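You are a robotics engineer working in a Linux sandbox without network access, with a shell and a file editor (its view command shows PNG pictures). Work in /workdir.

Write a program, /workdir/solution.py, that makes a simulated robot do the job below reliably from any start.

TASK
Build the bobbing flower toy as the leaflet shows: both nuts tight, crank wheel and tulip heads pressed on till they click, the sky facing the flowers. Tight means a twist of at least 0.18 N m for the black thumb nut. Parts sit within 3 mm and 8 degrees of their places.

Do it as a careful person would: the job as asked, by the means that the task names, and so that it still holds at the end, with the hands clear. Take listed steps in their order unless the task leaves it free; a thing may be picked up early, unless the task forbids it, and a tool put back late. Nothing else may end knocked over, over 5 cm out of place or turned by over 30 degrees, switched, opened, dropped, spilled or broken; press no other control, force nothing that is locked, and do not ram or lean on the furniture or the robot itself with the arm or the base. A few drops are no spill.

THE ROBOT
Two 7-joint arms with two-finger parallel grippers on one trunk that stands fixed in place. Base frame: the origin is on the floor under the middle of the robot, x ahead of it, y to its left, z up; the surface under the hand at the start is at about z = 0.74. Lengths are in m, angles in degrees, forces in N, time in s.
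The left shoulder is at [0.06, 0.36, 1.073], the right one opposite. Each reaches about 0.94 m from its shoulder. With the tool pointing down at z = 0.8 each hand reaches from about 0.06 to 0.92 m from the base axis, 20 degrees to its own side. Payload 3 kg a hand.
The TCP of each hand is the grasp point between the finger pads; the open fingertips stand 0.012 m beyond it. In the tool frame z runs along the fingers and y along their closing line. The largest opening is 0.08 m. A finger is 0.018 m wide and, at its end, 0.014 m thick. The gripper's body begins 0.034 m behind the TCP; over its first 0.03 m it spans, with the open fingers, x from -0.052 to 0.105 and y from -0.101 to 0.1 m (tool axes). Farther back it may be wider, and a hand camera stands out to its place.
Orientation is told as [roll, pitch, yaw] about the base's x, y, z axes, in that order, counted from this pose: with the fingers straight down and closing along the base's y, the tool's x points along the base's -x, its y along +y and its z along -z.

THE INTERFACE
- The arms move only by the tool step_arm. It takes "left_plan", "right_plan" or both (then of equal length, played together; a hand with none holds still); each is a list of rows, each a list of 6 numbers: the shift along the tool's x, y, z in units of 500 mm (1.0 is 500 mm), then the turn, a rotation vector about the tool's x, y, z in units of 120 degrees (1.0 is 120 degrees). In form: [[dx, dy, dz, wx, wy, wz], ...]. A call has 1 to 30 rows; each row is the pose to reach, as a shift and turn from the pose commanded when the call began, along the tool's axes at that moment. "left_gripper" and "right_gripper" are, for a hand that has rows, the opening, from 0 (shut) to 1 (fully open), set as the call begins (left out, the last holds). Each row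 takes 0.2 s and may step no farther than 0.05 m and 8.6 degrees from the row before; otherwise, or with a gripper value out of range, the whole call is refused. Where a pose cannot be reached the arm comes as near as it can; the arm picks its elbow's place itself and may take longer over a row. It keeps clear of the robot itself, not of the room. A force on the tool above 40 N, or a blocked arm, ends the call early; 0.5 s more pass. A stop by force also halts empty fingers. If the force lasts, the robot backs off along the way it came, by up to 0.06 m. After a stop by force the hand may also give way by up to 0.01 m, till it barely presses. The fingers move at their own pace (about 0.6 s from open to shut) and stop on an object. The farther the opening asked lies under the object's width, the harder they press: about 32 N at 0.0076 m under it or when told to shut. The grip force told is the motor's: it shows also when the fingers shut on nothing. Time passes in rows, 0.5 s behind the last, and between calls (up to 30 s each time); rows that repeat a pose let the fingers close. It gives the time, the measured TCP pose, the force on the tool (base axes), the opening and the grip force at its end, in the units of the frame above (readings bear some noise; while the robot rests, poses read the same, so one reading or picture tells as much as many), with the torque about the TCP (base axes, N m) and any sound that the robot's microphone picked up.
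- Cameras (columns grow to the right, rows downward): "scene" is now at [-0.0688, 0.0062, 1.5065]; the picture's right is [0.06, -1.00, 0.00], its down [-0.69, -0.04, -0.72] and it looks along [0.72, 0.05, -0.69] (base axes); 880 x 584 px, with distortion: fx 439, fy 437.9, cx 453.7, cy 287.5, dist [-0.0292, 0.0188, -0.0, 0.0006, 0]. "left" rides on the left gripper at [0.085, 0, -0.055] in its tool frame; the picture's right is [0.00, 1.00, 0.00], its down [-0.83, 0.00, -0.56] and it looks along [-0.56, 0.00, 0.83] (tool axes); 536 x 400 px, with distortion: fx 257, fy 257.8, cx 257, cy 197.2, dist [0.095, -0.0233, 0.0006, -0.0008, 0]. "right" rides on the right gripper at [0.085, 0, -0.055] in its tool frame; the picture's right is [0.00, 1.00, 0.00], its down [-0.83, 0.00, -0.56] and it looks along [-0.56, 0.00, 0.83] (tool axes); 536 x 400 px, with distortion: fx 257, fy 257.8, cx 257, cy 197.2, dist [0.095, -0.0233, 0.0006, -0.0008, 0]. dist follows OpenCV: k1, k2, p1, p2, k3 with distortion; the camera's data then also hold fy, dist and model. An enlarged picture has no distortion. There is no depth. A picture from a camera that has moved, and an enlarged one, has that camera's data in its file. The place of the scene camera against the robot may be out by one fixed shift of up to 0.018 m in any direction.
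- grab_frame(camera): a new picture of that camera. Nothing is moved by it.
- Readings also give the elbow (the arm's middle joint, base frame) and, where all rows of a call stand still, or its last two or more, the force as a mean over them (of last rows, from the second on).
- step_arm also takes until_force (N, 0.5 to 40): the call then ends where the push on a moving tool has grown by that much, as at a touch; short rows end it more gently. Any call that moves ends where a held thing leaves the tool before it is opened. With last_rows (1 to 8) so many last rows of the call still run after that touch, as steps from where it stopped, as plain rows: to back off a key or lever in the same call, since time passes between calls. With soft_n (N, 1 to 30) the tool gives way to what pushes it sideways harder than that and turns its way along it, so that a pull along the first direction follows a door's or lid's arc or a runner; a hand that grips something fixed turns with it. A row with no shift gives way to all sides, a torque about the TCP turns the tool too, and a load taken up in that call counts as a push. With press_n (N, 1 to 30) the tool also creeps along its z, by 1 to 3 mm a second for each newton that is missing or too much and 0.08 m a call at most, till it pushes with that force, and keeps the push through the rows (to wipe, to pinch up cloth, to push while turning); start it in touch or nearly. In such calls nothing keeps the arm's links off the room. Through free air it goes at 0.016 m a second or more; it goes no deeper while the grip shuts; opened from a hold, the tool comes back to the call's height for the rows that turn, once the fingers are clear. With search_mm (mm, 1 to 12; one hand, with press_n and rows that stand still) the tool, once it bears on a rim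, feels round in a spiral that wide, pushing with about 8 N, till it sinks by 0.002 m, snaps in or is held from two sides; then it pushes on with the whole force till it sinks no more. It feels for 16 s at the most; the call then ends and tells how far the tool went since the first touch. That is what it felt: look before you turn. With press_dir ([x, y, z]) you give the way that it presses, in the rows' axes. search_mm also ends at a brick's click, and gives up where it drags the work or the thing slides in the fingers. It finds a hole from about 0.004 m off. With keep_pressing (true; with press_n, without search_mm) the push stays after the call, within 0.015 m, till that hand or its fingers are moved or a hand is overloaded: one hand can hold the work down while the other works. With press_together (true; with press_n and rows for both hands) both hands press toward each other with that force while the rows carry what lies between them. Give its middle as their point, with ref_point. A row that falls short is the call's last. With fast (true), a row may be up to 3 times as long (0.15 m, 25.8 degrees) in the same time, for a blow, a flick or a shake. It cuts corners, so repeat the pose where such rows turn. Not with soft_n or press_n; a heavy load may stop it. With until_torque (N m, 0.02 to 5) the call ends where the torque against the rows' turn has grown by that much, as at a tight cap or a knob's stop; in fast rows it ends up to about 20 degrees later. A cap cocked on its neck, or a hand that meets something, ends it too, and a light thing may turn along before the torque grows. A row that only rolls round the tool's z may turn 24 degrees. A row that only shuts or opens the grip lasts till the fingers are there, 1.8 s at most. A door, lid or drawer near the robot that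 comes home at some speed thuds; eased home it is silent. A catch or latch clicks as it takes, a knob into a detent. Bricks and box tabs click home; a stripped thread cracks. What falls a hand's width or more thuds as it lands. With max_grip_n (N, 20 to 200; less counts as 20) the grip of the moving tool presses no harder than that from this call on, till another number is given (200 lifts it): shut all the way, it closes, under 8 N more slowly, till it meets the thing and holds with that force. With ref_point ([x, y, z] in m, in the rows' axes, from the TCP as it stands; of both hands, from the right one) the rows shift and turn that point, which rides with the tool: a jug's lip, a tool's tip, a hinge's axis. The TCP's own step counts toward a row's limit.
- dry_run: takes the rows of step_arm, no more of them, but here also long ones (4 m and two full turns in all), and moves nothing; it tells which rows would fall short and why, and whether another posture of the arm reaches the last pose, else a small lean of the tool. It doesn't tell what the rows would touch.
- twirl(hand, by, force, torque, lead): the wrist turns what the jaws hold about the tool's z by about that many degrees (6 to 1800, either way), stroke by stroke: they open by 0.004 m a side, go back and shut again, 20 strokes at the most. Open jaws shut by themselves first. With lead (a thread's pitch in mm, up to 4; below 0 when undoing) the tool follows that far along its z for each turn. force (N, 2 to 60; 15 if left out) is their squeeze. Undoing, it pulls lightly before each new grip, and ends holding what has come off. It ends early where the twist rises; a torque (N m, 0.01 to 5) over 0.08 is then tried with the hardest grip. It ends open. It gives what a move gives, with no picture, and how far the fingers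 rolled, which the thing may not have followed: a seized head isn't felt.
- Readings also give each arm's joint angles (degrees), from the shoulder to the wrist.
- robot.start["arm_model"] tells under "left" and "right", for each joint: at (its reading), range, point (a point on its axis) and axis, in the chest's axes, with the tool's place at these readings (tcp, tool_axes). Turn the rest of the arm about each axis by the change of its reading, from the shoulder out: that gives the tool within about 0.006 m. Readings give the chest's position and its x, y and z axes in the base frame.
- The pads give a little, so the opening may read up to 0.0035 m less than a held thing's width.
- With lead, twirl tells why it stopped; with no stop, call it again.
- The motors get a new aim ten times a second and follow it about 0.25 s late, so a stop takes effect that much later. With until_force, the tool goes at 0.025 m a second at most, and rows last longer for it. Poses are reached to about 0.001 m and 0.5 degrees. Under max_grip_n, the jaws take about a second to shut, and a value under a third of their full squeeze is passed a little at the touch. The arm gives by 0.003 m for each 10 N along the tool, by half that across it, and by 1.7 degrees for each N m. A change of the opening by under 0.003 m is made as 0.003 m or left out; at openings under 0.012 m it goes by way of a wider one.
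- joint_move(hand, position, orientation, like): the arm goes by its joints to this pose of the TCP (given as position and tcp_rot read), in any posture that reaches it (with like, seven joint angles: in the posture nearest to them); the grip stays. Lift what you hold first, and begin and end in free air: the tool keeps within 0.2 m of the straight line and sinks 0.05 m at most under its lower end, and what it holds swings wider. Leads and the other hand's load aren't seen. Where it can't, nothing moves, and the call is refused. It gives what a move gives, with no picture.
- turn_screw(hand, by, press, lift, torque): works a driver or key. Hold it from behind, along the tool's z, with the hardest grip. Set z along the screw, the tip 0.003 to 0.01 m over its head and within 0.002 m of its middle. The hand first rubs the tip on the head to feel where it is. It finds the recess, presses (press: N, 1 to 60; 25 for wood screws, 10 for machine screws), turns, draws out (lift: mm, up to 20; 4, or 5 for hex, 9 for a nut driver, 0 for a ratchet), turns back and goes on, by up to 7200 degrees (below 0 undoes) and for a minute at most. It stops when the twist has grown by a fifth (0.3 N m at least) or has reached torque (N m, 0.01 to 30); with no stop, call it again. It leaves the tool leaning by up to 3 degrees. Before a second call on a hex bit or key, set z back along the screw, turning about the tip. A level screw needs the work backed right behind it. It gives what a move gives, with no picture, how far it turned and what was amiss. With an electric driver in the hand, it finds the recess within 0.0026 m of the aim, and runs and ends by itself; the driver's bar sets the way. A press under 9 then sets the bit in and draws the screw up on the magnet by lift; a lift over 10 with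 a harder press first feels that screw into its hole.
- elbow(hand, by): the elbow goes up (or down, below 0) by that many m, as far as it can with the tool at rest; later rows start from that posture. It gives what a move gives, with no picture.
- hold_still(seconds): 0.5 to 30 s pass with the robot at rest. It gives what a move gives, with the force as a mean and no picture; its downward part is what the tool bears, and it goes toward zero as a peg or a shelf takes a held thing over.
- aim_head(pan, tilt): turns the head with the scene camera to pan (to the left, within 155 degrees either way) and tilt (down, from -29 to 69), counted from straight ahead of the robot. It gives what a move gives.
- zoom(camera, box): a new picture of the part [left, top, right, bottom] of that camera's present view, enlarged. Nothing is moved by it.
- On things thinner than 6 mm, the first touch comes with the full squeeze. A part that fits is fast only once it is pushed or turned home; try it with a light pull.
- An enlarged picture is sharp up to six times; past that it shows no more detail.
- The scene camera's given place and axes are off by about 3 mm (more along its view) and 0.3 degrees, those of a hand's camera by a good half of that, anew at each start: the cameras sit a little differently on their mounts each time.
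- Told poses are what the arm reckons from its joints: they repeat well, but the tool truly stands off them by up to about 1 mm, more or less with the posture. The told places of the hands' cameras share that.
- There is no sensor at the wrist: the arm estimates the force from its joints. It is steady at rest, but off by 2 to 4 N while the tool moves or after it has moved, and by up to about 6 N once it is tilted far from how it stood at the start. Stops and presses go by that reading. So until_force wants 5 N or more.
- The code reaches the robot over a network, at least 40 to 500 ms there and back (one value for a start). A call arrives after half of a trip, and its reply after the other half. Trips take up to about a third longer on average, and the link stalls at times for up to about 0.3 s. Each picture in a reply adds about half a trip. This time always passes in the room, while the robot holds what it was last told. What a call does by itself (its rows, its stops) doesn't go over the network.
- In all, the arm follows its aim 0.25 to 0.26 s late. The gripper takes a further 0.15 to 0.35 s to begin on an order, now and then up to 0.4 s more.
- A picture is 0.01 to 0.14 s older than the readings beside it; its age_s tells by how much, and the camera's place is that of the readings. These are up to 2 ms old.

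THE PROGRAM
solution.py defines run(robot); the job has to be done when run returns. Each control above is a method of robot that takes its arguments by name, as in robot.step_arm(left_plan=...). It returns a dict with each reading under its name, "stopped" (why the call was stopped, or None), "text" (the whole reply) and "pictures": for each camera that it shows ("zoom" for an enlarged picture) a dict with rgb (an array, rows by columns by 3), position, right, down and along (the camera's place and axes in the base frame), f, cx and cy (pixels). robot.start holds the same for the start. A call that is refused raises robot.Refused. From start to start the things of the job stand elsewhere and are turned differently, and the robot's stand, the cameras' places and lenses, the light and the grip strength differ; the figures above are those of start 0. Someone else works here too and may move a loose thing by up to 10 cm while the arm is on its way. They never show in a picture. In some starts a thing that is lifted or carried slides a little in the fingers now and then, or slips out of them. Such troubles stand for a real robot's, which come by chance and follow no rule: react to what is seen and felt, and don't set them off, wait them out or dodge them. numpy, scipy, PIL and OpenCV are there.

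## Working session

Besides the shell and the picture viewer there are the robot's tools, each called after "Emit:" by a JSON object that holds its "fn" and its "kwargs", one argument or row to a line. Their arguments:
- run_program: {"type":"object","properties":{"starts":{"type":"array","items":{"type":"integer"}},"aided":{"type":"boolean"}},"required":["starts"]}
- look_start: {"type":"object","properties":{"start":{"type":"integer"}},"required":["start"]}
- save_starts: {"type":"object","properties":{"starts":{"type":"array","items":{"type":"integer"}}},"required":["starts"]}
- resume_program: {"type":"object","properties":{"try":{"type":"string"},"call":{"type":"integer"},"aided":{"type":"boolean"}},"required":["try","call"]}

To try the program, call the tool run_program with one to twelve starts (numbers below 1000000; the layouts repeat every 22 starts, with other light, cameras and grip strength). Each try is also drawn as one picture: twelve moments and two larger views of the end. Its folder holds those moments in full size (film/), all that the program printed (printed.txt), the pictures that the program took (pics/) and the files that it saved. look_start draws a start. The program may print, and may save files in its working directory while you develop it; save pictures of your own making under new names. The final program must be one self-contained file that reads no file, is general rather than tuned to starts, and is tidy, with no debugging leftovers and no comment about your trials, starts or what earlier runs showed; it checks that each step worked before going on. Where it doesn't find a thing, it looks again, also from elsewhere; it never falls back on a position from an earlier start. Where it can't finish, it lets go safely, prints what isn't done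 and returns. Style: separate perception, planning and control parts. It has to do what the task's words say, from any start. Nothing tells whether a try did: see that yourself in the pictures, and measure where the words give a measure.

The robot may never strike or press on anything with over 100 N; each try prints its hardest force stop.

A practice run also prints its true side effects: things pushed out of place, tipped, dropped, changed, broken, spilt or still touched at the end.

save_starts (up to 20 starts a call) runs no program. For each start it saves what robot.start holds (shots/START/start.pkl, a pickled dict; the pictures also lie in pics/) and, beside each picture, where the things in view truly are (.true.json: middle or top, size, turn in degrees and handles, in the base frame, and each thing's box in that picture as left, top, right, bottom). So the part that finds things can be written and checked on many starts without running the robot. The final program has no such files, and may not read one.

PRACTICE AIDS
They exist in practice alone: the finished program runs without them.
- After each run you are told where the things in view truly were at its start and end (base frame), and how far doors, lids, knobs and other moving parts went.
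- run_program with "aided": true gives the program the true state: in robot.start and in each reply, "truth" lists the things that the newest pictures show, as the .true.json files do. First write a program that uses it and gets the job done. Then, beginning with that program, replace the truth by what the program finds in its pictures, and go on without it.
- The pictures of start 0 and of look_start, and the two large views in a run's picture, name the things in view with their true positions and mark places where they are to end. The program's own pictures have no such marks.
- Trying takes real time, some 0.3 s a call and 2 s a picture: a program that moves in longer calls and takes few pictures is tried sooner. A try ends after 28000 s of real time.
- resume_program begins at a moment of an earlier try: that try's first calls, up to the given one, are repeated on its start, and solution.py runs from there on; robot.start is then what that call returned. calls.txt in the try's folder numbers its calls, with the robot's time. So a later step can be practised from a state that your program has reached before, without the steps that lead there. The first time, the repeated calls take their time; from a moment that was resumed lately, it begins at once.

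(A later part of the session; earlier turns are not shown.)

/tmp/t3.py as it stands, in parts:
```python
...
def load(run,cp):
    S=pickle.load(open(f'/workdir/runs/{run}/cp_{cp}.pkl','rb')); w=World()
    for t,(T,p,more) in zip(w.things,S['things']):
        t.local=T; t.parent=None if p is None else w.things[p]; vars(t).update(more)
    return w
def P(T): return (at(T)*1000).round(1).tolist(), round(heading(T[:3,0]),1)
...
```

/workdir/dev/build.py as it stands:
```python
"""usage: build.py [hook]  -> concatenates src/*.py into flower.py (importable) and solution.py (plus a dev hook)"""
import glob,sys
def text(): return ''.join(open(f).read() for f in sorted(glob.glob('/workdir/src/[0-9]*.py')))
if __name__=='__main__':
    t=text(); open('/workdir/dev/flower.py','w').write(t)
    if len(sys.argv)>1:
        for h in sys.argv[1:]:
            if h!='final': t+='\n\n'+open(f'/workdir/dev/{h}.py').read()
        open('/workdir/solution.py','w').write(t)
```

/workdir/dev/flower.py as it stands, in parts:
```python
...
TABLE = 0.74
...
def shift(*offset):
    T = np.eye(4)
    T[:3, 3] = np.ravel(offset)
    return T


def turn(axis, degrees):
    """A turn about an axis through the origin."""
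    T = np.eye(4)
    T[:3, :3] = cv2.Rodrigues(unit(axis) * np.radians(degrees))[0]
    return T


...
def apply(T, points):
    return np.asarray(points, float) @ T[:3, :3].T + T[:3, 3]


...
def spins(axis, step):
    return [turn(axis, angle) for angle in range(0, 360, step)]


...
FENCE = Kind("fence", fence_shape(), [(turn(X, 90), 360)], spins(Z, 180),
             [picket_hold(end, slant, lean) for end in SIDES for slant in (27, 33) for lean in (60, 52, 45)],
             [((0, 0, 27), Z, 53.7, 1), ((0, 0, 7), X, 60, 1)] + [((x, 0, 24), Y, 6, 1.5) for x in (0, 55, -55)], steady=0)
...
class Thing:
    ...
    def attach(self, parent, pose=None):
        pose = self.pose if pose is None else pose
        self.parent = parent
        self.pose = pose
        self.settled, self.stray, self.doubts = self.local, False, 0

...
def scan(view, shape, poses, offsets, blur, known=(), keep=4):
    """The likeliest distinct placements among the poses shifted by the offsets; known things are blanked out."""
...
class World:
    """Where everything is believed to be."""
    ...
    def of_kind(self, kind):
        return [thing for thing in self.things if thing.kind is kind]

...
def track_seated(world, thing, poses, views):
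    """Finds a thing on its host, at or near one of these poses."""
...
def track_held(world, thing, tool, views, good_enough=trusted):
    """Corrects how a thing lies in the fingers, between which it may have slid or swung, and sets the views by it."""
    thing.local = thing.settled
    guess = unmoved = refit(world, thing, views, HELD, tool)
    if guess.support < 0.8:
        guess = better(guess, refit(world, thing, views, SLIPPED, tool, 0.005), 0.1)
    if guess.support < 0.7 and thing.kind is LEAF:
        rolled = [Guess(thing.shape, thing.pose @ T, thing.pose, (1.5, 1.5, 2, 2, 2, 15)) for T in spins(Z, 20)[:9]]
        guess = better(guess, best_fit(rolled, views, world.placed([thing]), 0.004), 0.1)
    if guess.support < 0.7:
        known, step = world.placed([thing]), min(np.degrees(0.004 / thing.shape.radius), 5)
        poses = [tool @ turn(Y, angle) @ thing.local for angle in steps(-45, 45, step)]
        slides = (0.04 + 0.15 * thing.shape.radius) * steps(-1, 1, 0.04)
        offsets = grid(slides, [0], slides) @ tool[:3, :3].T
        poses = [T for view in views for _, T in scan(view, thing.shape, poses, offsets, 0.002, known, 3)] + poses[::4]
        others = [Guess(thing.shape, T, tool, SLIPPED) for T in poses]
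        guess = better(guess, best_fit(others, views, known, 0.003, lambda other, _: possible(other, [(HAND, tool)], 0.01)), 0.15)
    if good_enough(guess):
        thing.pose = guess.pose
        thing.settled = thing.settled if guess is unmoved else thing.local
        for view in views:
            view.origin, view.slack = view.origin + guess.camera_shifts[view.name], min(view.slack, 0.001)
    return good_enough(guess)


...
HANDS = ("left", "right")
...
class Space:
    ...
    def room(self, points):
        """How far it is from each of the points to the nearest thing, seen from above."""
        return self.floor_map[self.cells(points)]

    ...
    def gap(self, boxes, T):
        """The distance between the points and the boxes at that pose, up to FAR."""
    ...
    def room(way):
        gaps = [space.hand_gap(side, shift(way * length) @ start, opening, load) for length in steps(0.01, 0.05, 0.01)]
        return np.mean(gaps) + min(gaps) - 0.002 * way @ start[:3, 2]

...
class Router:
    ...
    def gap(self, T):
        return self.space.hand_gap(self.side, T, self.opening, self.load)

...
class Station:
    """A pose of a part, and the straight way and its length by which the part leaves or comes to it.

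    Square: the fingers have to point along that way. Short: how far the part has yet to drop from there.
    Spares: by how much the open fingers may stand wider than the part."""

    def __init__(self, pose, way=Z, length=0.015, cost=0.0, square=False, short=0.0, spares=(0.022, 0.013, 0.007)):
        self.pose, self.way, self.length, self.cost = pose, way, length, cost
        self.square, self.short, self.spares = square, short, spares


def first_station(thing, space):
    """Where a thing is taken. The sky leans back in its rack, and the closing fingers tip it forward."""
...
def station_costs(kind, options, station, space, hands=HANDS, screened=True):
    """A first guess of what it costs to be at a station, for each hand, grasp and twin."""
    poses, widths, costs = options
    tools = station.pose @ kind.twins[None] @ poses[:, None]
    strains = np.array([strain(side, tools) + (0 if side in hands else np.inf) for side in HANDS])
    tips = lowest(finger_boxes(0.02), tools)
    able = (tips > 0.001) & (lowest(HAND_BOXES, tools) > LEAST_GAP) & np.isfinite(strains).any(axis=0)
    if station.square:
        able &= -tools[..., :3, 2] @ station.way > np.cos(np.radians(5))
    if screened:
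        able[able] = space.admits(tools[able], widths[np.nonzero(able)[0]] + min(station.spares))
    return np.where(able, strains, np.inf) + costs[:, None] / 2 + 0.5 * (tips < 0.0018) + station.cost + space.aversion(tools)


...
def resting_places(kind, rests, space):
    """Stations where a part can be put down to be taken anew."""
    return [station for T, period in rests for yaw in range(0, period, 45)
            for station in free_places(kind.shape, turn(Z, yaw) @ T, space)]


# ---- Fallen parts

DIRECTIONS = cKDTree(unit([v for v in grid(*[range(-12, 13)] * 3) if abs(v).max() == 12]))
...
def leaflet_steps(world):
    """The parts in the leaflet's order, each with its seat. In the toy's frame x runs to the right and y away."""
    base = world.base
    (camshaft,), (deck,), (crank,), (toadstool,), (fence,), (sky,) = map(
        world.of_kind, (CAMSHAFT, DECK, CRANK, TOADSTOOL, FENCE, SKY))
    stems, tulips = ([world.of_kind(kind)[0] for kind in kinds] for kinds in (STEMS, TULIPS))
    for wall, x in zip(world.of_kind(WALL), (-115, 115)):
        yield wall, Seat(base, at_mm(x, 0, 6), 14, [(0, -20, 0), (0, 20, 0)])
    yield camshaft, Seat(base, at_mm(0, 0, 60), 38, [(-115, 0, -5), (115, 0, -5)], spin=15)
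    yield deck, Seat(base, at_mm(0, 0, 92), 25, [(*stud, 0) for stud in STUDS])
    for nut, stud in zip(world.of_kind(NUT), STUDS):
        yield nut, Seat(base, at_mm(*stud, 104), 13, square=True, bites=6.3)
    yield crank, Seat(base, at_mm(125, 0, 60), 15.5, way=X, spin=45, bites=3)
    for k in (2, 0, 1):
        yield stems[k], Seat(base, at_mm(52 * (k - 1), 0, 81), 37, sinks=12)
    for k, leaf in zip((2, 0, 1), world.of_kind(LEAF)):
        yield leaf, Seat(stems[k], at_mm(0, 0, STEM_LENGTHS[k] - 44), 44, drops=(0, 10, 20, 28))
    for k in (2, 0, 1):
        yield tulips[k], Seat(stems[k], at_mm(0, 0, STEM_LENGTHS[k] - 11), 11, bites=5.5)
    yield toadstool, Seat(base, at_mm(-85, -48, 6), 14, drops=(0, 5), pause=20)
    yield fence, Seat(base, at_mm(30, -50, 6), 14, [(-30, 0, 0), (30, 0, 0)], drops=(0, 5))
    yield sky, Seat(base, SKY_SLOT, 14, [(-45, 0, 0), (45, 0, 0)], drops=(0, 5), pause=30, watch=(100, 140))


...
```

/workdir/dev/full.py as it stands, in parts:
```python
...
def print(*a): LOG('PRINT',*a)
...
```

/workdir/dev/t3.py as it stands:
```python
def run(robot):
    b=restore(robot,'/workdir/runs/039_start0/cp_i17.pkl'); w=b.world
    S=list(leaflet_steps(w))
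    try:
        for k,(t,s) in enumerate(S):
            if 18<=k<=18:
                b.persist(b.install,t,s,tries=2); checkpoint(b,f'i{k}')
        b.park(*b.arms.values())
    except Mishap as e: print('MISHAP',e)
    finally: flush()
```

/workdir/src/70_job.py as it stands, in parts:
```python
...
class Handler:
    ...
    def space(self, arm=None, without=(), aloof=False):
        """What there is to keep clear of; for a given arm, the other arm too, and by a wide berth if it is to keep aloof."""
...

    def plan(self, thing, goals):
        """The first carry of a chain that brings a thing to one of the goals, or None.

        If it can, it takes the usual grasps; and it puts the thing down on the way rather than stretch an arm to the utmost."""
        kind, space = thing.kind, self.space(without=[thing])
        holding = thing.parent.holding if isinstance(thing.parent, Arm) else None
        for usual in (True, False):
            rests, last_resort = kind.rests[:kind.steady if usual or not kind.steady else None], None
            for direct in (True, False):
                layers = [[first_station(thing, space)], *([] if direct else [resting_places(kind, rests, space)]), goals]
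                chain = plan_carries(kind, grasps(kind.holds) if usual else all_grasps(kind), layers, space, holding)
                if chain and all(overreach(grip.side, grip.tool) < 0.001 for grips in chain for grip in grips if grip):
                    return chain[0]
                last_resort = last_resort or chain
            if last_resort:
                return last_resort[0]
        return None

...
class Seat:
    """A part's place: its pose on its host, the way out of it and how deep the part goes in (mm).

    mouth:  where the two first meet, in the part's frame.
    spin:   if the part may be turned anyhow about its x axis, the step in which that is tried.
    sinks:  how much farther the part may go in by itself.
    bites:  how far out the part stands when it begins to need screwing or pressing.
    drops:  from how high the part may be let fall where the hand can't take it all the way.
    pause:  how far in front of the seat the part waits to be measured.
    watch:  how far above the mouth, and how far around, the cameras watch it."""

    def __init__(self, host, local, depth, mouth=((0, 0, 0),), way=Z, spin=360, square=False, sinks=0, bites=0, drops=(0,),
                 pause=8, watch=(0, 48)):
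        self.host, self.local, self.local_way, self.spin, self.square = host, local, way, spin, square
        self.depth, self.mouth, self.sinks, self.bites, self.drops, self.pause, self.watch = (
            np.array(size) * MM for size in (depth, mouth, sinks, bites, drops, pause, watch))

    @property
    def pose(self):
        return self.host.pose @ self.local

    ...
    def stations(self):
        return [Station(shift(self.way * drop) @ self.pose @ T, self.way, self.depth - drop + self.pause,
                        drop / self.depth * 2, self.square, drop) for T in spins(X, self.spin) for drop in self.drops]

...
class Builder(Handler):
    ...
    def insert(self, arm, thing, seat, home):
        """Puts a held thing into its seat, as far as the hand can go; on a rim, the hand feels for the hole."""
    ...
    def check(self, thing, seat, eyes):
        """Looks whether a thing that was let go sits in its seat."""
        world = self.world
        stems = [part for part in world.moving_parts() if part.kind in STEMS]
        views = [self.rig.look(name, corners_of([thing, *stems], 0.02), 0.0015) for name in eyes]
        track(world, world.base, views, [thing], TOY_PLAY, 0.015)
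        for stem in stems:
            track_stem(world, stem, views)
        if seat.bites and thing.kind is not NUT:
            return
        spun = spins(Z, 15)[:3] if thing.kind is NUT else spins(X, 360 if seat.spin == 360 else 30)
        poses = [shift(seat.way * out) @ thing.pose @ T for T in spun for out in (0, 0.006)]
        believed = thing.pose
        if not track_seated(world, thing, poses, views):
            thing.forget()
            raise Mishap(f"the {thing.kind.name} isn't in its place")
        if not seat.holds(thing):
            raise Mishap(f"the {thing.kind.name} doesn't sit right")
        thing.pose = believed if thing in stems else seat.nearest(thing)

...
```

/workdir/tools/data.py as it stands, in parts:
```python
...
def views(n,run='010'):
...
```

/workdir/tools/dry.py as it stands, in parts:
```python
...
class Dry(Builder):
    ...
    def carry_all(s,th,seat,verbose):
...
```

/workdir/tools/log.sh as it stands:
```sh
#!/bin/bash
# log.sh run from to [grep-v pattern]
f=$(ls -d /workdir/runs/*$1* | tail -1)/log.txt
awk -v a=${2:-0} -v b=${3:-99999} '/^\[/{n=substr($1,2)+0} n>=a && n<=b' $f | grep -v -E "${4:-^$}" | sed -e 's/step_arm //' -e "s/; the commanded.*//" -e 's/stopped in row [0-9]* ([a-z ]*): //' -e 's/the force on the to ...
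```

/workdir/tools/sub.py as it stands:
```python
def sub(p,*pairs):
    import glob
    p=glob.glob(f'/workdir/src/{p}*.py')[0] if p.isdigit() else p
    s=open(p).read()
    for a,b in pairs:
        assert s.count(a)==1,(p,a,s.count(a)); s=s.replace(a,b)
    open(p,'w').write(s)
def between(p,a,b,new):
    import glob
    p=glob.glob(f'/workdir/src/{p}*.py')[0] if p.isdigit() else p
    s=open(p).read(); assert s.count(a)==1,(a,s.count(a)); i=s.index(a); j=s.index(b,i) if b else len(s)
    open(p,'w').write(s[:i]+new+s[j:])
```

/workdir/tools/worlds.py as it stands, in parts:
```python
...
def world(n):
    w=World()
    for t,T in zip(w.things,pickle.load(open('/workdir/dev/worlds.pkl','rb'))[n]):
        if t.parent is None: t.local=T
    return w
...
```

View /workdir/pics/a.png

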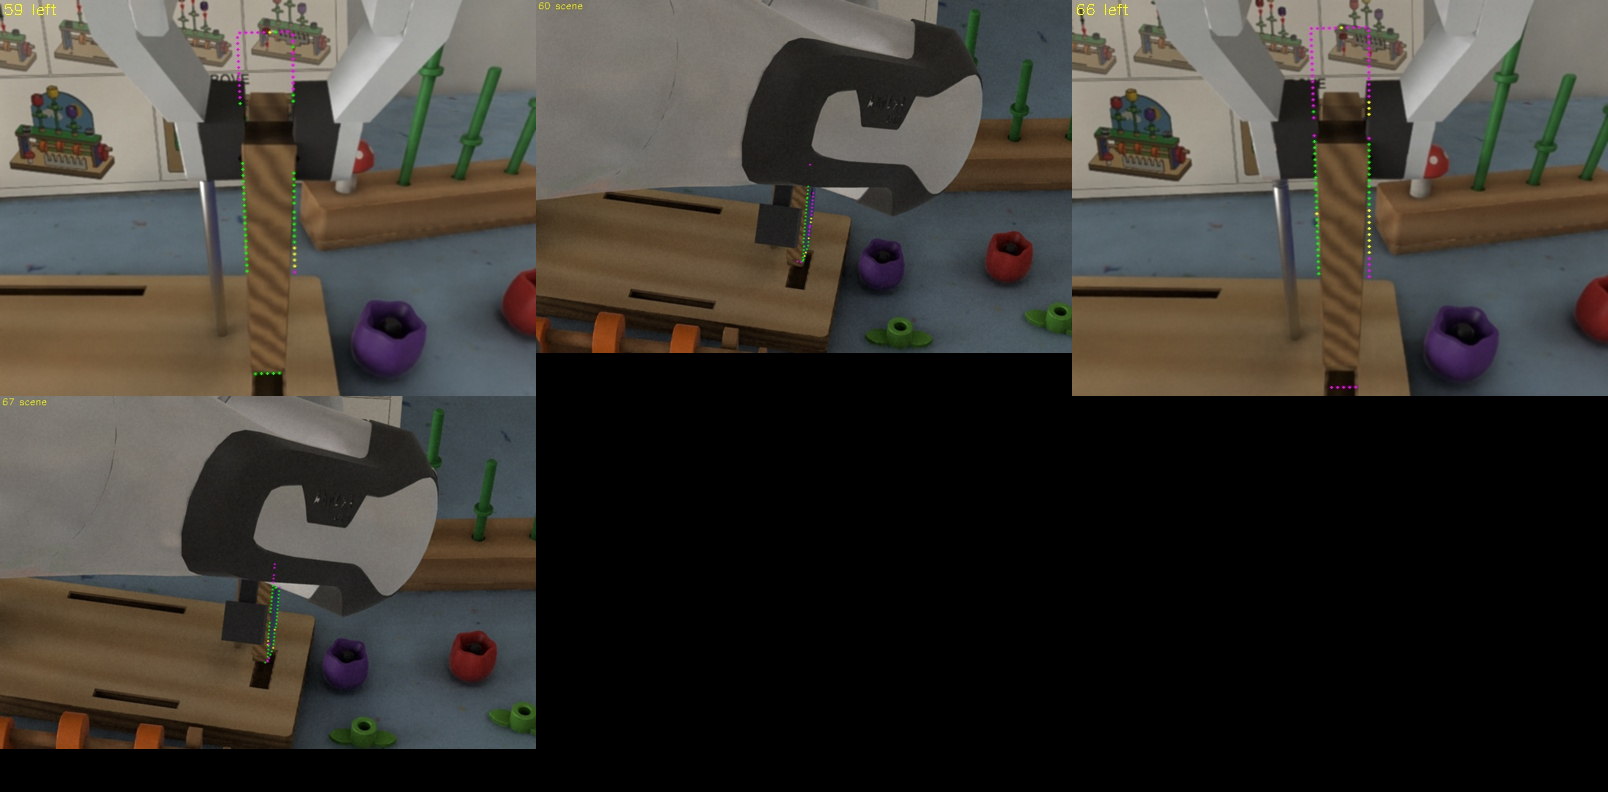

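```bash
cd /workdir && python tools/ov.py 053_start330 3 1 714-724; cat tools/replay.py; sed -n 1,44p src/25_things.py; sed -n 92,101p src/25_things.py; grep -n "def fence_shape" -A14 src/20_shapes.py
```

```text
/workdir/runs/053_start330 5
"offline replay of recorded perception steps"
import sys,glob,json,os
os.makedirs('/tmp/off',exist_ok=True); os.chdir('/tmp/off')
exec(open('/workdir/dev/flower.py').read()+open('/workdir/dev/dbg.py').read())
D.record=False; VERB=[True]
def LOG(*a):
    if VERB[0]: print(*a)
def rundir(run): return sorted(glob.glob(f'/workdir/runs/*{run}*'))[-1]
def records(run):
    out=[]
    with open(rundir(run)+'/rec.pkl','rb') as fh:
        while True:
            try: out.append(pickle.load(fh))
            except EOFError: return out
class Fake:
    start=None
    class Refused(Exception): pass
    def __init__(s,run,pic): s.files=sorted(glob.glob(rundir(run)+'/pics/*_zoom.png'),key=lambda f:int(os.path.basename(f).split('_')[0])); s.k=pic+int(os.environ.get('OFF',0))
    def zoom(s,camera,box):
        f=s.files[s.k]; s.k+=1; d=json.load(open(f[:-3]+'json')); d['rgb']=cv2.imread(f)[...,::-1].copy()
        return dict(pictures=dict(zoom=d),text='')
def setup(run,r):
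    b=restore(Fake(run,r['pic']),r['state'])
    def dec(k,x):
        if k=='seat': s=Seat.__new__(Seat); vars(s).update(x); s.host=b.world.things[x['host']]; return s
        return b.world.things[x] if k=='thing' else b.arms[x] if k=='arm' else x
    return b,[dec(*x) for x in r['args']]
def replay(run,r):
    b,a=setup(run,r)
    try: res=getattr(b,r['name'])(*a); err=None
    except Mishap as e: err=str(e)
    flush(); D.fits=[]
    return b,a,err
def show(ns,cols=3,scale=.8):
    sys.path.insert(0,'/workdir/tools'); from mont import mont; from PIL import Image
    mont([Image.open(f'/tmp/off/ov/{n:04d}.jpg').convert('RGB') for n in ns if os.path.exists(f'/tmp/off/ov/{n:04d}.jpg')],'/workdir/pics/a.png',cols,scale)
if __name__=='__main__':
    run=sys.argv[1]; R=records(run); lo,hi=int(sys.argv[2]),int(sys.argv[3]); os.system('rm -f /tmp/off/ov/*')
    for r in R:
        if lo<=r['n']<=hi: print('##',r['n'],r['name']); print('   =>',replay(run,r)[2])
    show(range(lo,hi+6),*(map(eval,sys.argv[4:6])))


class Kind:
    """A sort of part.

    rests:      the ways it can lie on a table, the usual one first, each with the turn (degrees) after which it
                looks the same again. Between two carries it is put down in the first few, which steady counts.
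    twins:      the motions that bring it onto itself.
    holds:      where two fingers can take it, twins aside: (point in mm, closing line, width in mm, cost) and, if
                the fingers can come from one side only, the way they point.
    makeshifts: further holds, for when it has fallen.
    lookalikes: the motions that bring it nearly onto itself; unless given, half turns about its axes."""

    def __init__(self, name, shape, rests, twins=(np.eye(4),), holds=(), makeshifts=(), steady=1, lookalikes=None):
        self.name, self.shape, self.twins, self.steady = name, shape, np.array(twins), steady
        self.holds, self.makeshifts = list(holds), list(makeshifts)
        self.rests = [(self.on_table(T), period) for T, period in rests]
        self.is_round = len(twins) >= 24
        self.lookalikes = lookalikes or [turn_about(shape.middle, turn(axis, 180)) for axis in (X, Y, Z)]

    def on_table(self, T):
        points, middle = apply(T, self.shape.quads.reshape(-1, 3)), apply(T, self.shape.middle)
        return shift(-middle[0], -middle[1], TABLE - points[:, 2].min()) @ T

    def levelled(self, pose):
        """The pose in which the part rests on the table that comes nearest to another pose."""
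        up = max((T[2, :3] for rest, _ in self.rests for T in rest @ self.twins), key=lambda up: up @ pose[2, :3])
        return shift(apply(pose, self.shape.middle) * (1, 1, 0)) @ self.on_table(turn_onto(pose[:3, :3] @ up, Z) @ pose)

    def like(self, pose, other):
        """The twin of a pose that comes nearest to another pose."""
        twin = max(pose @ self.twins, key=lambda T: np.trace(T[:3, :3].T @ other[:3, :3]))
        return twin @ turn(Z, heading(twin[:3, :3].T @ other[:3, 0]) * self.is_round)


def spins(axis, step):
    return [turn(axis, angle) for angle in range(0, 360, step)]


def axial_holds(width, costs, lines=(Y,)):
    """Holds across a thing's z axis, from the cost of each height."""
    return [((0, 0, z), line, width, cost) for z, cost in costs.items() for line in lines]


TOADSTOOL = Kind("toadstool", toadstool_shape(), [(turn(Y, 69), 360), (turn(Y, 150), 360)], spins(Z, 15),
                 [((0, 0, 34), Y, 34, 0, apply(turn(Y, lean), -Z)) for lean in steps(0, 150, 7.5)],
                 axial_holds(34, {34: 0.5}) + axial_holds(13.8, {21: 1}))
FENCE = Kind("fence", fence_shape(), [(turn(X, 90), 360)], spins(Z, 180),
             [picket_hold(end, slant, lean) for end in SIDES for slant in (27, 33) for lean in (60, 52, 45)],
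             [((0, 0, 27), Z, 53.7, 1), ((0, 0, 7), X, 60, 1)] + [((x, 0, 24), Y, 6, 1.5) for x in (0, 55, -55)], steady=0)
SKY = Kind("sky", sky_shape(), [(turn(X, 90), 360), (turn(X, -90), 360)],
           holds=[(apply(turn(Y, at_arch), 96 * Z) + 98 * Z, Y, 6, abs(at_arch) / 18, apply(turn(Y, at_arch + lean), -Z))
                  for at_arch in steps(-60, 60, 7.5) for lean in steps(-40, 40, 5)],
           makeshifts=[((84 * side, 0, z), Y, 6, 3) for side in SIDES for z in (60, 110)], steady=0)
197:def fence_shape():
198-    picket = np.array([(-6, 20), (6, 20), (6, 45.3), (0, 53.7), (-6, 45.3)])
199-    outlines = [rectangle(132, 14.8, (0, 21.4)), rectangle(60, 14, (0, 7))] + [picket + (20 * k, 0) for k in range(-3, 4)]
200-    return Shape(*[prism(outline, -3, 3, WHITE, UPRIGHT) for outline in outlines])
201-
202-
203-def sky_shape():
204-    a = np.linspace(1.08, -1.08, 15)
205-    arch = np.vstack([[(-94.7, 90), (94.7, 90)], np.column_stack([107.4 * np.sin(a), 99.2 + 107.7 * np.cos(a)])])
206-    panels = [(arch, AZURE), (rectangle(189.4, 30, (0, 75)), PLAIN), (rectangle(189.4, 46, (0, 37)), LIME),
207-              (rectangle(90, 14, (0, 7)), LIME)]
208-    return Shape(*[prism(outline, -3, 3, [WOOD, WOOD, paint], UPRIGHT) for outline, paint in panels],
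209-                 inlay(circle(21.1, 24, (43.7, 155)), 3, YELLOW, UPRIGHT))
210-
211-
```

View /workdir/pics/a.png

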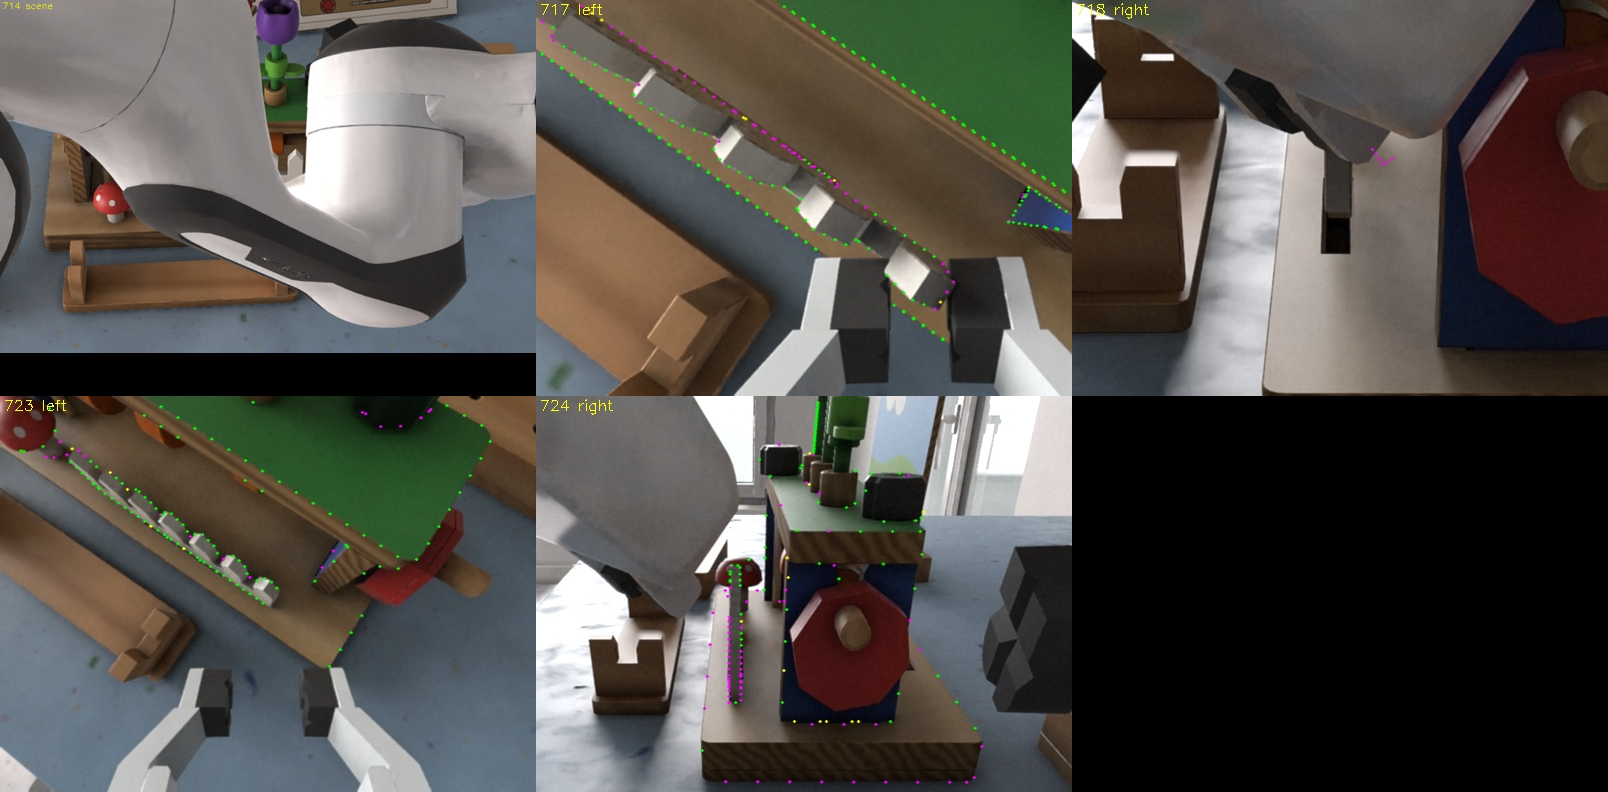

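```bash
cd /workdir && export OMP_NUM_THREADS=1 && python - <<'E'
import sys; sys.path.insert(0,'/workdir/tools')
from sub import *
sub('25',("[((0, 0, 27), Z, 53.7, 1), ((0, 0, 7), X, 60, 1)] + [","[((0, -2.7, 27), Z, 53.7, 1), ((0, -2.7, 3), X, 60, 2)]\n             + ["))
sub('50',("""    Spares: by how much the open fingers may stand wider than the part.\"\"\"

    def __init__(self, pose, way=Z, length=0.015, cost=0.0, square=False, short=0.0, spares=(0.022, 0.013, 0.007)):
        self.pose, self.way, self.length, self.cost = pose, way, length, cost
        self.square, self.short, self.spares = square, short, spares
""","""    Spares: by how much the open fingers may stand wider than the part. Hands: which of them may serve it.\"\"\"

    def __init__(self, pose, way=Z, length=0.015, cost=0.0, square=False, short=0.0, spares=(0.022, 0.013, 0.007), hands=HANDS):
        self.pose, self.way, self.length, self.cost = pose, way, length, cost
        self.square, self.short, self.spares, self.hands = square, short, spares, hands
"""),
("(0 if side in hands else np.inf) for side in HANDS])","(0 if side in hands and side in station.hands else np.inf) for side in HANDS])"),
("""# ---- Fallen parts
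""","""def perches(kind, racks, space):
    \"\"\"Stations where a flat part lies across an empty rack, so that the fingers get round an end that stands over.\"\"\"
    poses = [rack.pose @ shift(x, 0, rack.shape.corners[:, 2].max() - TABLE) @ yaw @ kind.rests[0][0]
             for rack in racks for x in (-0.045, 0, 0.045) for yaw in spins(Z, 30)]
    return [Station(T, length=0.025) for T in poses if space.gap(kind.shape.boxes, shift(0, 0, 0.01) @ T) > 0.008]


# ---- Fallen parts
"""))
sub('70',("""                layers = [[first_station(thing, space)], *([] if direct else [resting_places(kind, rests, space)]), goals]
""","""                layers = [[first_station(thing, space)], *([] if direct else [self.stopovers(thing, usual, space)]), goals]
"""),
("""            rests, last_resort = kind.rests[:kind.steady if usual or not kind.steady else None], None
""","""            last_resort = None
"""),
("""    def plan(self, thing, goals):
""","""    def stopovers(self, thing, usual, space):
        \"\"\"Where a part may be put down on its way: as it usually rests, or else anyhow.\"\"\"
        kind, racks = thing.kind, self.world.racks
        if kind is FENCE and not usual and thing.parent not in racks:
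            return perches(kind, racks[1::2], space)
        return resting_places(kind, kind.rests[:kind.steady if usual or not kind.steady else None], space)

    def plan(self, thing, goals):
"""),
("""    watch:  how far above the mouth, and how far around, the cameras watch it.\"\"\"
""","""    watch:  how far above the mouth, and how far around, the cameras watch it.
    hands:  which of them may put it in.\"\"\"
"""),
("""                 pause=8, watch=(0, 48)):
        self.host, self.local, self.local_way, self.spin, self.square = host, local, way, spin, square
""","""                 pause=8, watch=(0, 48), hands=HANDS):
        self.host, self.local, self.local_way, self.spin, self.square, self.hands = host, local, way, spin, square, hands
"""),
("""        return [Station(shift(self.way * drop) @ self.pose @ T, self.way, self.depth - drop + self.pause,
                        drop / self.depth * 2, self.square, drop) for T in spins(X, self.spin) for drop in self.drops]""",
"""        return [Station(shift(self.way * drop) @ self.pose @ T, self.way, self.depth - drop + self.pause, drop / self.depth * 2,
                        self.square, drop, hands=self.hands) for T in spins(X, self.spin) for drop in self.drops]"""),
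("""        if not track_seated(world, thing, poses, views):
""","""        if not any(track_seated(world, thing, poses, views[:count]) for count in range(len(views), 0, -1)):
"""))
sub('80',("way=X, spin=45, bites=3)","way=X, spin=45, bites=3, hands=[\"right\"])"))
sub('35',("""for _, T in scan(view, thing.shape, poses, offsets, 0.002, known, 3)] + poses[::4]
""","""for _, T in scan(view, thing.shape, poses, offsets, 0.002, known, 3)] + poses[::4]
        poses += [shift(0, 0, -sag) @ thing.pose for sag in (0.007, 0.014, 0.021)]
"""))
E
python dev/build.py; ls runs/053_start329/*.pkl; python tools/replay.py 053_start326 58 60 | cut -c1-150 | tail -32; W=200 bash tools/log.sh 053_start329 560 577 | grep -v "^\[[0-9]*\] \(left\|right\)" | tail -22
```

```text
runs/053_start329/cp_i1.pkl
runs/053_start329/cp_i10.pkl
runs/053_start329/cp_i11.pkl
runs/053_start329/cp_i12.pkl
runs/053_start329/cp_i13.pkl
runs/053_start329/cp_i14.pkl
runs/053_start329/cp_i15.pkl
runs/053_start329/cp_i16.pkl
runs/053_start329/cp_i17.pkl
runs/053_start329/cp_i2.pkl
runs/053_start329/cp_i3.pkl
runs/053_start329/cp_i4.pkl
runs/053_start329/cp_i5.pkl
runs/053_start329/cp_i6.pkl
runs/053_start329/cp_i7.pkl
runs/053_start329/cp_i8.pkl
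runs/053_start329/cp_i9.pkl
runs/053_start329/fa_0576.pkl
runs/053_start329/rec.pkl
## 58 sight_load
    fit [59] wall s0.49 n98 d[ 0.3  0.2  0.6  0.4  1.  -0.2] {}
    fit [59] wall s0.50 n100 d[ 1.3  0.1  2.2  0.5 -1.2 -0.1] {}
    fit [59] wall s0.49 n73 d[-0.5  0.2  1.6  1.4 10.5  0.7] {}
    fit [59] wall s0.43 n74 d[ 1.   0.1  2.2  0.6 10.   0.4] {}
    fit [59] wall s0.43 n70 d[ 0.3  0.  -0.4 -0.8  5.2 -0.5] {}
    fit [59] wall s0.35 n93 d[ 1.9  0.2  2.  -1.2 11.6 -0. ] {}
    fit [59] wall s0.48 n92 d[ 2.   0.2  2.2  0.7 15.6 -0.4] {}
    fit [59] wall s0.49 n97 d[ 1.8  0.1  2.9  0.6  6.6 -0. ] {}
    fit [59] wall s0.53 n97 d[ 0.8  0.2  0.5  0.4 -7.3 -0.1] {}
    fit [59] wall s0.43 n94 d[-0.5  0.   0.8 -0.7 -8.1  0.5] {}
    fit [59] wall s0.47 n87 d[ -3.8   0.4   0.9   0.9 -18.5  -0.7] {}
    fit [59] wall s0.53 n90 d[ 0.1  0.1  0.1  0.5 -0.7  0.2] {}
    fit [59] wall s0.70 n69 d[ 1.1  0.   1.1  0.9 -2.   1.2] {}
    fit [59] wall s0.95 n59 d[ 1.2  0.3 -1.9  0.4  1.2  0.1] {}
   => None
[577] plan fence
[577] -> plan NONE 0.4s
[577] plan fence
[577] -> plan NONE 0.6s
[577] plan fence
[577] -> plan NONE 0.5s
[577] plan fence
[577] -> plan NONE 0.7s
[577] plan fence
[577] -> plan NONE 0.4s
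[577] plan fence
[577] -> plan NONE 0.5s
[577] rescue fence
[577] rescuing_grip None 1s
[577] give_room fence
[577] rake fence
[577] !! rake no hand gets at the fence
[577] !! rescue no hand gets at the fence
[577] !! install no hand gets at the fence
[577] PRINT Trouble: no hand gets at the fence.
[577] recover
[577] survey
```

```bash
cd /workdir && export OMP_NUM_THREADS=1 && cat > /tmp/t8.py <<'E'
exec(open('/tmp/t3.py').read().split("for cp in")[0])
def load2(f):
    S=pickle.load(open(f,'rb')); w=World()
    for t,(T,p,more) in zip(w.things,S['things']):
        t.local=T; t.parent=None if p is None else w.things[p]; vars(t).update(more)
    return w
def go(w,verbose=True):
    homes=[r.home for r in w.racks]; b=Dry(w); b.on=True
    for r,h in zip(w.racks,homes): r.home=h
    th,seat=list(leaflet_steps(w))[17]; t=time.time()
    m,T=b.carry_all(th,seat,verbose); print(' '.join(b.out),m,f'{time.time()-t:.0f}s',flush=True)
if len(sys.argv)<2:
    w=load2('/workdir/runs/053_start329/fa_0576.pkl'); f=w.of_kind(FENCE)[0]
    print(f.known,f.lost,f.parent,f.middle, f.pose.round(3), f.bottom)
    go(w)
else:
    rng=np.random.default_rng(int(sys.argv[1]))
    for k in range(8):
        run=rng.choice(['323','324','325','326','327','330','339','340','341','343'])
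        w=load(f'053_start{run}','i18'); f=w.of_kind(FENCE)[0]
        w0=load(f'053_start{run}','i17')
        b=Dry(w); sp=b.space(without=[f])
        while True:
            p=rng.uniform((.56,-.15),(.85,.35)); T=shift(*p,0)@turn(Z,rng.uniform(0,360))@FENCE.rests[0][0]
            if sp.gap(FENCE.shape.boxes,T)>.002 and sp.room(apply(T,FENCE.shape.cloud)).min()>0: break
        f.attach(None,T); print(run,P(T),end=' ')
        go(w,False)
E
timeout 300 python /tmp/t8.py; (timeout 400 python /tmp/t8.py 1 > /tmp/d1.txt 2>&1 &) ; timeout 400 python /tmp/t8.py 2; sleep 8; cat /tmp/d1.txt
```

```text
341 ([709.2, 224.5, 743.0], 67.6)   LL(3) 12s
325 ([823.7, 170.7, 743.0], 141.0)   L(4)L(4)v5 8s
323 ([608.1, -29.0, 743.0], -41.6)   L(3)L(3) 13s
324 ([778.3, 258.1, 743.0], -128.0)   LL(3) 13s
327 ([614.8, -138.7, 743.0], -107.3)   RR(3) 12s
327 ([615.9, -126.7, 743.0], -60.1)   RR(3) 12s
326 ([864.7, -46.7, 743.0], -112.0) <bas 0,0,-6R> NORAKE -FAIL 10s
323 ([826.7, 269.0, 743.0], 4.6)   L(4)L(3) 11s
327 ([686.6, 242.6, 743.0], 53.3)   LL(3) 11s
330 ([720.8, 240.5, 743.0], 123.0)   LL(3) 7s
343 ([761.9, 217.5, 743.0], 46.3)   LL(3) 7s
330 ([753.8, 340.0, 743.0], -81.1)   L(5)L(3) 5s
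324 ([744.9, 170.2, 743.0], -172.3)   LL(3) 6s
340 ([676.9, 329.9, 743.0], 102.8)   LL(3) 9s
330 ([865.8, 124.0, 743.0], -81.4) <bas -30,-160,-18R> take(0) lay(tilt 0 z0.0)   -LL(3) 11s
340 ([707.8, 182.0, 743.0], 12.2)   LL(3) 13sTraceback (most recent call last):
  File "/tmp/t8.py", line 13, in <module>
    w=load2('/workdir/runs/053_start329/fa_0576.pkl'); f=w.of_kind(FENCE)[0]
  File "/tmp/t8.py", line 4, in load2
    for t,(T,p,more) in zip(w.things,S['things']):
                                     ~^^^^^^^^^^
KeyError: 'things'
```

```bash
cd /workdir && export OMP_NUM_THREADS=1 && grep -n "fa_" -B6 -A6 dev/dbg.py | head -50; cat dev/res.py; cat dev/full.py; grep -n "def checkpoint" -A28 dev/dbg.py; grep -n "^55[4-9]\|^56[0-2]" runs/053_start329/calls.txt | cut -c1-150
```

```text
58-for n in 'take slide put_down survey calibrate_head withdraw recover carry give_room rake rescue lay_down look_about shunt'.split(): traced(Handler,n)
59-_search_anyhow=search_anyhow
60-def search_anyhow(world,root,views,area,likely):
61-    if D.record and D.b:
62-        names={id(FINGER):'F',id(HAND):'H',id(LIMB):'L'}
63-        pickle.dump(dict(state=state_of(D.b),root=world.things.index(root),area=area,likely=likely,truth=getattr(D,'truth',None),
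64:            views=[dict(num=v.num,jpg=cv2.imencode('.png',v.raw)[1],name=v.name,origin=v.origin,axes=v.axes,f=v.focal,c=v.middle,slack=v.slack,hands=[(names[id(s)],T) for s,T in v.hands]) for v in views]),open(f'fa_{D.n:04d}.pkl','wb'))
65-    t=time.time(); g=_search_anyhow(world,root,views,area,likely)
66-    LOG('find_anyhow',root.kind.name,np.round(area[0],2),f's{g.support:.2f}' if g else None,(apply(g.pose,root.shape.middle)*1000).round(1) if trusted(g) else '',('z-axis',g.pose[:3,2].round(2)) if trusted(g) else '',f'{time.time()-t:.0f}s'); return g
67-_rescuing_grip=rescuing_grip
68-def rescuing_grip(thing,space):
69-    t=time.time(); r=_rescuing_grip(thing,space); LOG('rescuing_grip',GS(r[0])+f' slant {norm(turn_vector(inverse(r[0].tool@r[1])@thing.pose)):.0f}' if r else None,f'{time.time()-t:.0f}s'); return r
70-_init=Handler.__init__
# resume hook (after full): finds the checkpoint that matches robot.start
import glob
def matching(robot):
    st=robot.start
    for f in sorted(glob.glob('/workdir/runs/*/cp_*.pkl'),reverse=True):
        if int(f.split('/')[-2][:3])<42: continue
        r=pickle.load(open(f,'rb'))['readings']
        if 'time' in st and abs(r['time']-st['time'])<.3 and all(norm(np.subtract(r[k],st[k]))<.001 for k in('left_position','right_position')): return f
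    return FALLBACK
FALLBACK=None; LAST=99
def run(robot):
    global leaflet_steps
    f=matching(robot); b=restore(robot,f); D.done=done=int(f.split('cp_i')[1][:-4]); LOG('RESUME',f)
    S=list(leaflet_steps(b.world))[done:LAST]; leaflet_steps=lambda w:S; b.prepare=lambda:None
    try: left=b.build()
    except Exception: LOG(traceback.format_exc()); left=['CRASH']
    flush(); LOG('END',left); _print(left,D.n,'calls',round(time.time()-D.t0),'s real',b.rig.readings['time'],'s robot')
import traceback
_install=Builder.install
def install(s,thing,seat):
    _install(s,thing,seat); D.done=getattr(D,'done',0)+1; checkpoint(s,f'i{D.done}')
Builder.install=install
_print=print
def print(*a): LOG('PRINT',*a)
def run(robot):
    b=Builder(robot)
    try: left=b.build()
    except Exception: LOG(traceback.format_exc()); left=['CRASH']
    flush(); LOG('END',left); _print(left,D.n,'calls',round(time.time()-D.t0),'s real',b.rig.readings['time'],'s robot')
_call0=Rig.call
def _guarded(s,tool,**a):
    if time.time()-D.t0>2700 or D.n>2500: raise RuntimeError('dev time guard')
    return _call0(s,tool,**a)
Rig.call=_guarded
84:def checkpoint(b,tag):
85-    pickle.dump(state_of(b),open(f'cp_{tag}.pkl','wb')); LOG('=== checkpoint',tag,'call',D.n)
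86-def restore(robot,path):
87-    S=pickle.load(open(path,'rb')) if isinstance(path,str) else path; st=robot.start
88-    class R: pass
89-    fake=R(); fake.start=dict(S['readings'],pictures={k:dict(position=v[0]['origin'],right=v[0]['axes'][0],down=v[0]['axes'][1],along=v[0]['axes'][2],f=v[0]['focal'],cx=v[0]['middle'][0],cy=v[0]['middle'][1],rgb=np.zeros((v[0]['size'][1],v[0]['size'][0],3))) for k,v in S['sensors'].items()})
90-    b=Builder(fake); b.rig.robot=robot; D.n=S['n']; vars(b).update(S['extra'])
91-    if st and 'left_position' in st: b.rig.readings=st
92-    if st and 'zoom' in st.get('pictures',{}): D.pic=1
93-    for k,(_,e,c) in S['sensors'].items(): b.rig.sensors[k].error=e; b.rig.sensors[k].palette=Palette(np.array([c]))
94-    for t,(T,p,more) in zip(b.world.things,S['things']):
95-        t.local=T; t.parent=None if p is None else b.arms[p] if isinstance(p,str) else b.world.things[p]; vars(t).update(more)
96-        if t.settled is None: t.settled=T
97-        if isinstance(p,str): b.arms[p].load=t; b.arms[p].load_width=S['widths'][p]
98-    for r in b.world.racks:
99-        if r.home is None: r.home=r.pose
100-    return b
101-def flush():
102-    for v in D.fits: draw(v)
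103-
104-def recorded(name):
105-    f=getattr(Builder,name)
106-    def g(s,*a):
107-        ix={id(t):i for i,t in enumerate(s.world.things)}
108-        def enc(x): return ('thing',ix[id(x)]) if isinstance(x,Thing) else ('arm',x.side) if isinstance(x,Arm) else ('seat',dict(vars(x),host=ix[id(x.host)])) if isinstance(x,Seat) else ('raw',x)
109-        if D.record:
110-            with open('rec.pkl','ab') as fh: pickle.dump(dict(name=name,n=D.n,pic=D.pic,args=[enc(x) for x in a],state=state_of(s)),fh)
111-        return f(s,*a)
112-    setattr(Builder,name,g)
554:554 1801.7 s step_arm
555:555 1803.1 s step_arm
556:556 1805.3 s step_arm
557:557 1806.7 s step_arm
558:558 1809.5 s step_arm
559:559 1816.0 s step_arm
560:560 1818.6 s step_arm
561:561 1823.6 s joint_move
562:562 1823.8 s zoom
```

```bash
cd /workdir && export OMP_NUM_THREADS=1 && grep -n "find_anyhow" runs/053_start329/log.txt | cut -c1-200; cat > /tmp/t9.py <<'E'
import sys; sys.argv=sys.argv[:1]
exec(open('/tmp/t8.py').read().split("if len(sys.argv)")[0])
import re
w=load('053_start329','i17'); f=w.of_kind(FENCE)[0]
S=pickle.load(open('/workdir/runs/053_start329/fa_0576.pkl','rb'))['state']
for t,(T,p,more) in zip(w.things,S['things']):
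    t.local=T; t.parent=None if p is None else w.things[p]; vars(t).update(more)
for dz in (0,-.0005,.0005):
    T=turn(Z,-119)@turn(X,-90); T=shift(np.array([.801,.36,.765+dz])-apply(T,FENCE.shape.middle))@T
    f.attach(None,T); f.lost=False; print(T[:3,2].round(2),f.bottom)
    go(w)
E
timeout 300 python /tmp/t9.py
```

```text
1268:[576 1634s] find_anyhow fence [0.8  0.37] s0.80 [800.7 361.  766.2] ('z-axis', array([ 0.88, -0.48,  0.01])) 144s
[ 0.87 -0.48  0.  ] 0.02200000000000002
fence 0>151 2.3 0.639 0>54 2.1 0.577 [0.0, 11.0, 3.0]
fence 39>-44 1.3 0.493 60>27 1.3 0.62 [65.0, -11.0, 40.0]
  L(4)L(3)v5 12s
[ 0.87 -0.48  0.  ] 0.021500000000000075
fence 0>-127 0.0 0.643 0>54 2.1 0.553 [0.0, 11.0, 27.0]
fence 45>-66 1.6 0.558 52>27 1.4 0.62 [65.0, -11.0, 41.0]
NOWAY take(3) NOWAY lay(tilt 7 z-0.0)   -LL(3) 15s
[ 0.87 -0.48  0.  ] 0.022499999999999964
fence 0>151 1.9 0.639 0>54 2.1 0.577 [0.0, 11.0, 3.0]
fence 39>-44 1.3 0.493 60>27 1.3 0.62 [65.0, -11.0, 40.0]
  L(4)L(3)v5 7s
```

```bash
cd /workdir && export OMP_NUM_THREADS=1 && sed -n 1,94p src/35_world.py; grep -n "def better" -A8 src/30_vision.py; grep -n "def trusted" -A8 src/30_vision.py; grep -n "def possible" -A14 src/*.py
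```

```text
class World:
    """Where everything is believed to be."""

    def __init__(self):
        self.base, self.leaflet = Thing(BASE), Thing(LEAFLET)
        self.racks = [Thing(kind) for kind, _ in RACKS]
        racked = [Thing(kind, T, rack) for rack, (_, contents) in zip(self.racks, RACKS) for kind, T in contents]
        self.things = [self.base, self.leaflet, *self.racks, *racked, *[Thing(kind) for kind in LOOSE]]

    def of_kind(self, kind):
        return [thing for thing in self.things if thing.kind is kind]

    def placed(self, without=()):
        return [(thing.shape, thing.pose) for thing in self.things if thing.known and thing not in without]

    def clouds(self, without=()):
        return [apply(T, shape.cloud) for shape, T in self.placed(without)]

    def group(self, root, without=()):
        """A thing with all that rides on it."""
        return [thing for thing in self.things if thing.rides_on(root) and thing not in without]

    def moving_parts(self):
        return [thing for thing in self.group(self.base) if thing.kind in MOVING and not thing.stray]

    def group_shape(self, root, without=()):
        def within(thing):
            return np.eye(4) if thing is root else within(thing.parent) @ thing.local

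        group = self.group(root, without)
        return joined([(thing.shape, within(thing)) for thing in group]) if len(group) > 1 else root.shape


# How far a pose may be off, in mm along and degrees about a frame's axes.
FLAT = (10, 10, 0.6, 0.2, 0.2, 10)
FREE = (12, 12, 8, 15, 15, 15)
SEATED = (2, 2, 3, 3, 3, 3)
HELD = (0.8, 0.8, 0.8, 1, 1.5, 1.5)
SLIPPED = (3, 1, 3, 1.5, 6, 1.5)
TOY_PLAY = (3, 3, 0.7, 0.2, 0.2, 1)

WORK_AREA = ((0.78, 0.0), (0.28, 0.5))


def trusted(guess):
    return guess is not None and guess.support > 0.5 and guess.points >= 20


def convincing(guess):
    return trusted(guess) and guess.support > 0.8


def better(guess, other, margin):
    """The other guess if it is borne out better by that margin, or else the first."""
    return other if trusted(other) and (not trusted(guess) or other.support > guess.support + margin) else guess


def best_fit(guesses, views, known, reach, test=lambda guess, known: True):
    for guess in guesses:
        fit([guess], views, known, reach)
    return max((guess for guess in guesses if test(guess, known)), key=lambda guess: guess.support, default=None)


def possible(guess, known, overlap=0.2):
    """Whether a guess keeps out of the table and of the known things; a slot or a shadow may look like a dark part."""
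    points = apply(guess.pose, guess.shape.cloud[::1 + len(guess.shape.cloud) // 300])
    inside = points[:, 2] < TABLE - 0.002
    for shape, T in known:
        local = apply(inverse(T), points)[:, None]
        inside |= ((local > shape.boxes[:, 0] + 0.002) & (local < shape.boxes[:, 1] - 0.002)).all(axis=2).any(axis=1)
    return inside.mean() < overlap


def search(shape, rests, views, area, known, spread=FLAT, yaws=None):
    """The best guess of a shape that rests in one of the given ways in an area: (centre, half its extent)."""
    (centre, half), guesses = area, []
    step = float(np.clip(shape.radius / 8, 0.003, 0.005))
    step_turn = float(np.clip(np.degrees(2 * step / shape.radius), 3, 15))
    offsets = grid(steps(-half[0], half[0], step), steps(-half[1], half[1], step), [0])
    poses = [shift(centre[0], centre[1], 0) @ turn(Z, yaw) @ T for T, period in rests
             for yaw in (np.arange(0, period, step_turn) if yaws is None else steps(*yaws, step_turn))]
    for score, T in scan(views[0], shape, poses, offsets, step, known):
        if score > 0.1 and (not guesses or score > 0.7 * guesses[0][0]):
            guess = Guess(shape, T, shift(apply(T, shape.middle)), spread)
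            fit([guess], views, known, 1.5 * step)
            middle = apply(guess.pose, shape.middle)
            if possible(guess, known) and all(other is not shape or norm(apply(B, other.middle) - middle) > 0.012
                                              for other, B in known):
                guesses.append((score, guess))
    return max(guesses, key=lambda found: found[0] + found[1].support, default=(0, None))[1]


src/35_world.py:66:def possible(guess, known, overlap=0.2):
src/35_world.py-67-    """Whether a guess keeps out of the table and of the known things; a slot or a shadow may look like a dark part."""
src/35_world.py-68-    points = apply(guess.pose, guess.shape.cloud[::1 + len(guess.shape.cloud) // 300])
src/35_world.py-69-    inside = points[:, 2] < TABLE - 0.002
src/35_world.py-70-    for shape, T in known:
src/35_world.py-71-        local = apply(inverse(T), points)[:, None]
src/35_world.py-72-        inside |= ((local > shape.boxes[:, 0] + 0.002) & (local < shape.boxes[:, 1] - 0.002)).all(axis=2).any(axis=1)
src/35_world.py-73-    return inside.mean() < overlap
src/35_world.py-74-
src/35_world.py-75-
src/35_world.py-76-def search(shape, rests, views, area, known, spread=FLAT, yaws=None):
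src/35_world.py-77-    """The best guess of a shape that rests in one of the given ways in an area: (centre, half its extent)."""
src/35_world.py-78-    (centre, half), guesses = area, []
src/35_world.py-79-    step = float(np.clip(shape.radius / 8, 0.003, 0.005))
src/35_world.py-80-    step_turn = float(np.clip(np.degrees(2 * step / shape.radius), 3, 15))
```

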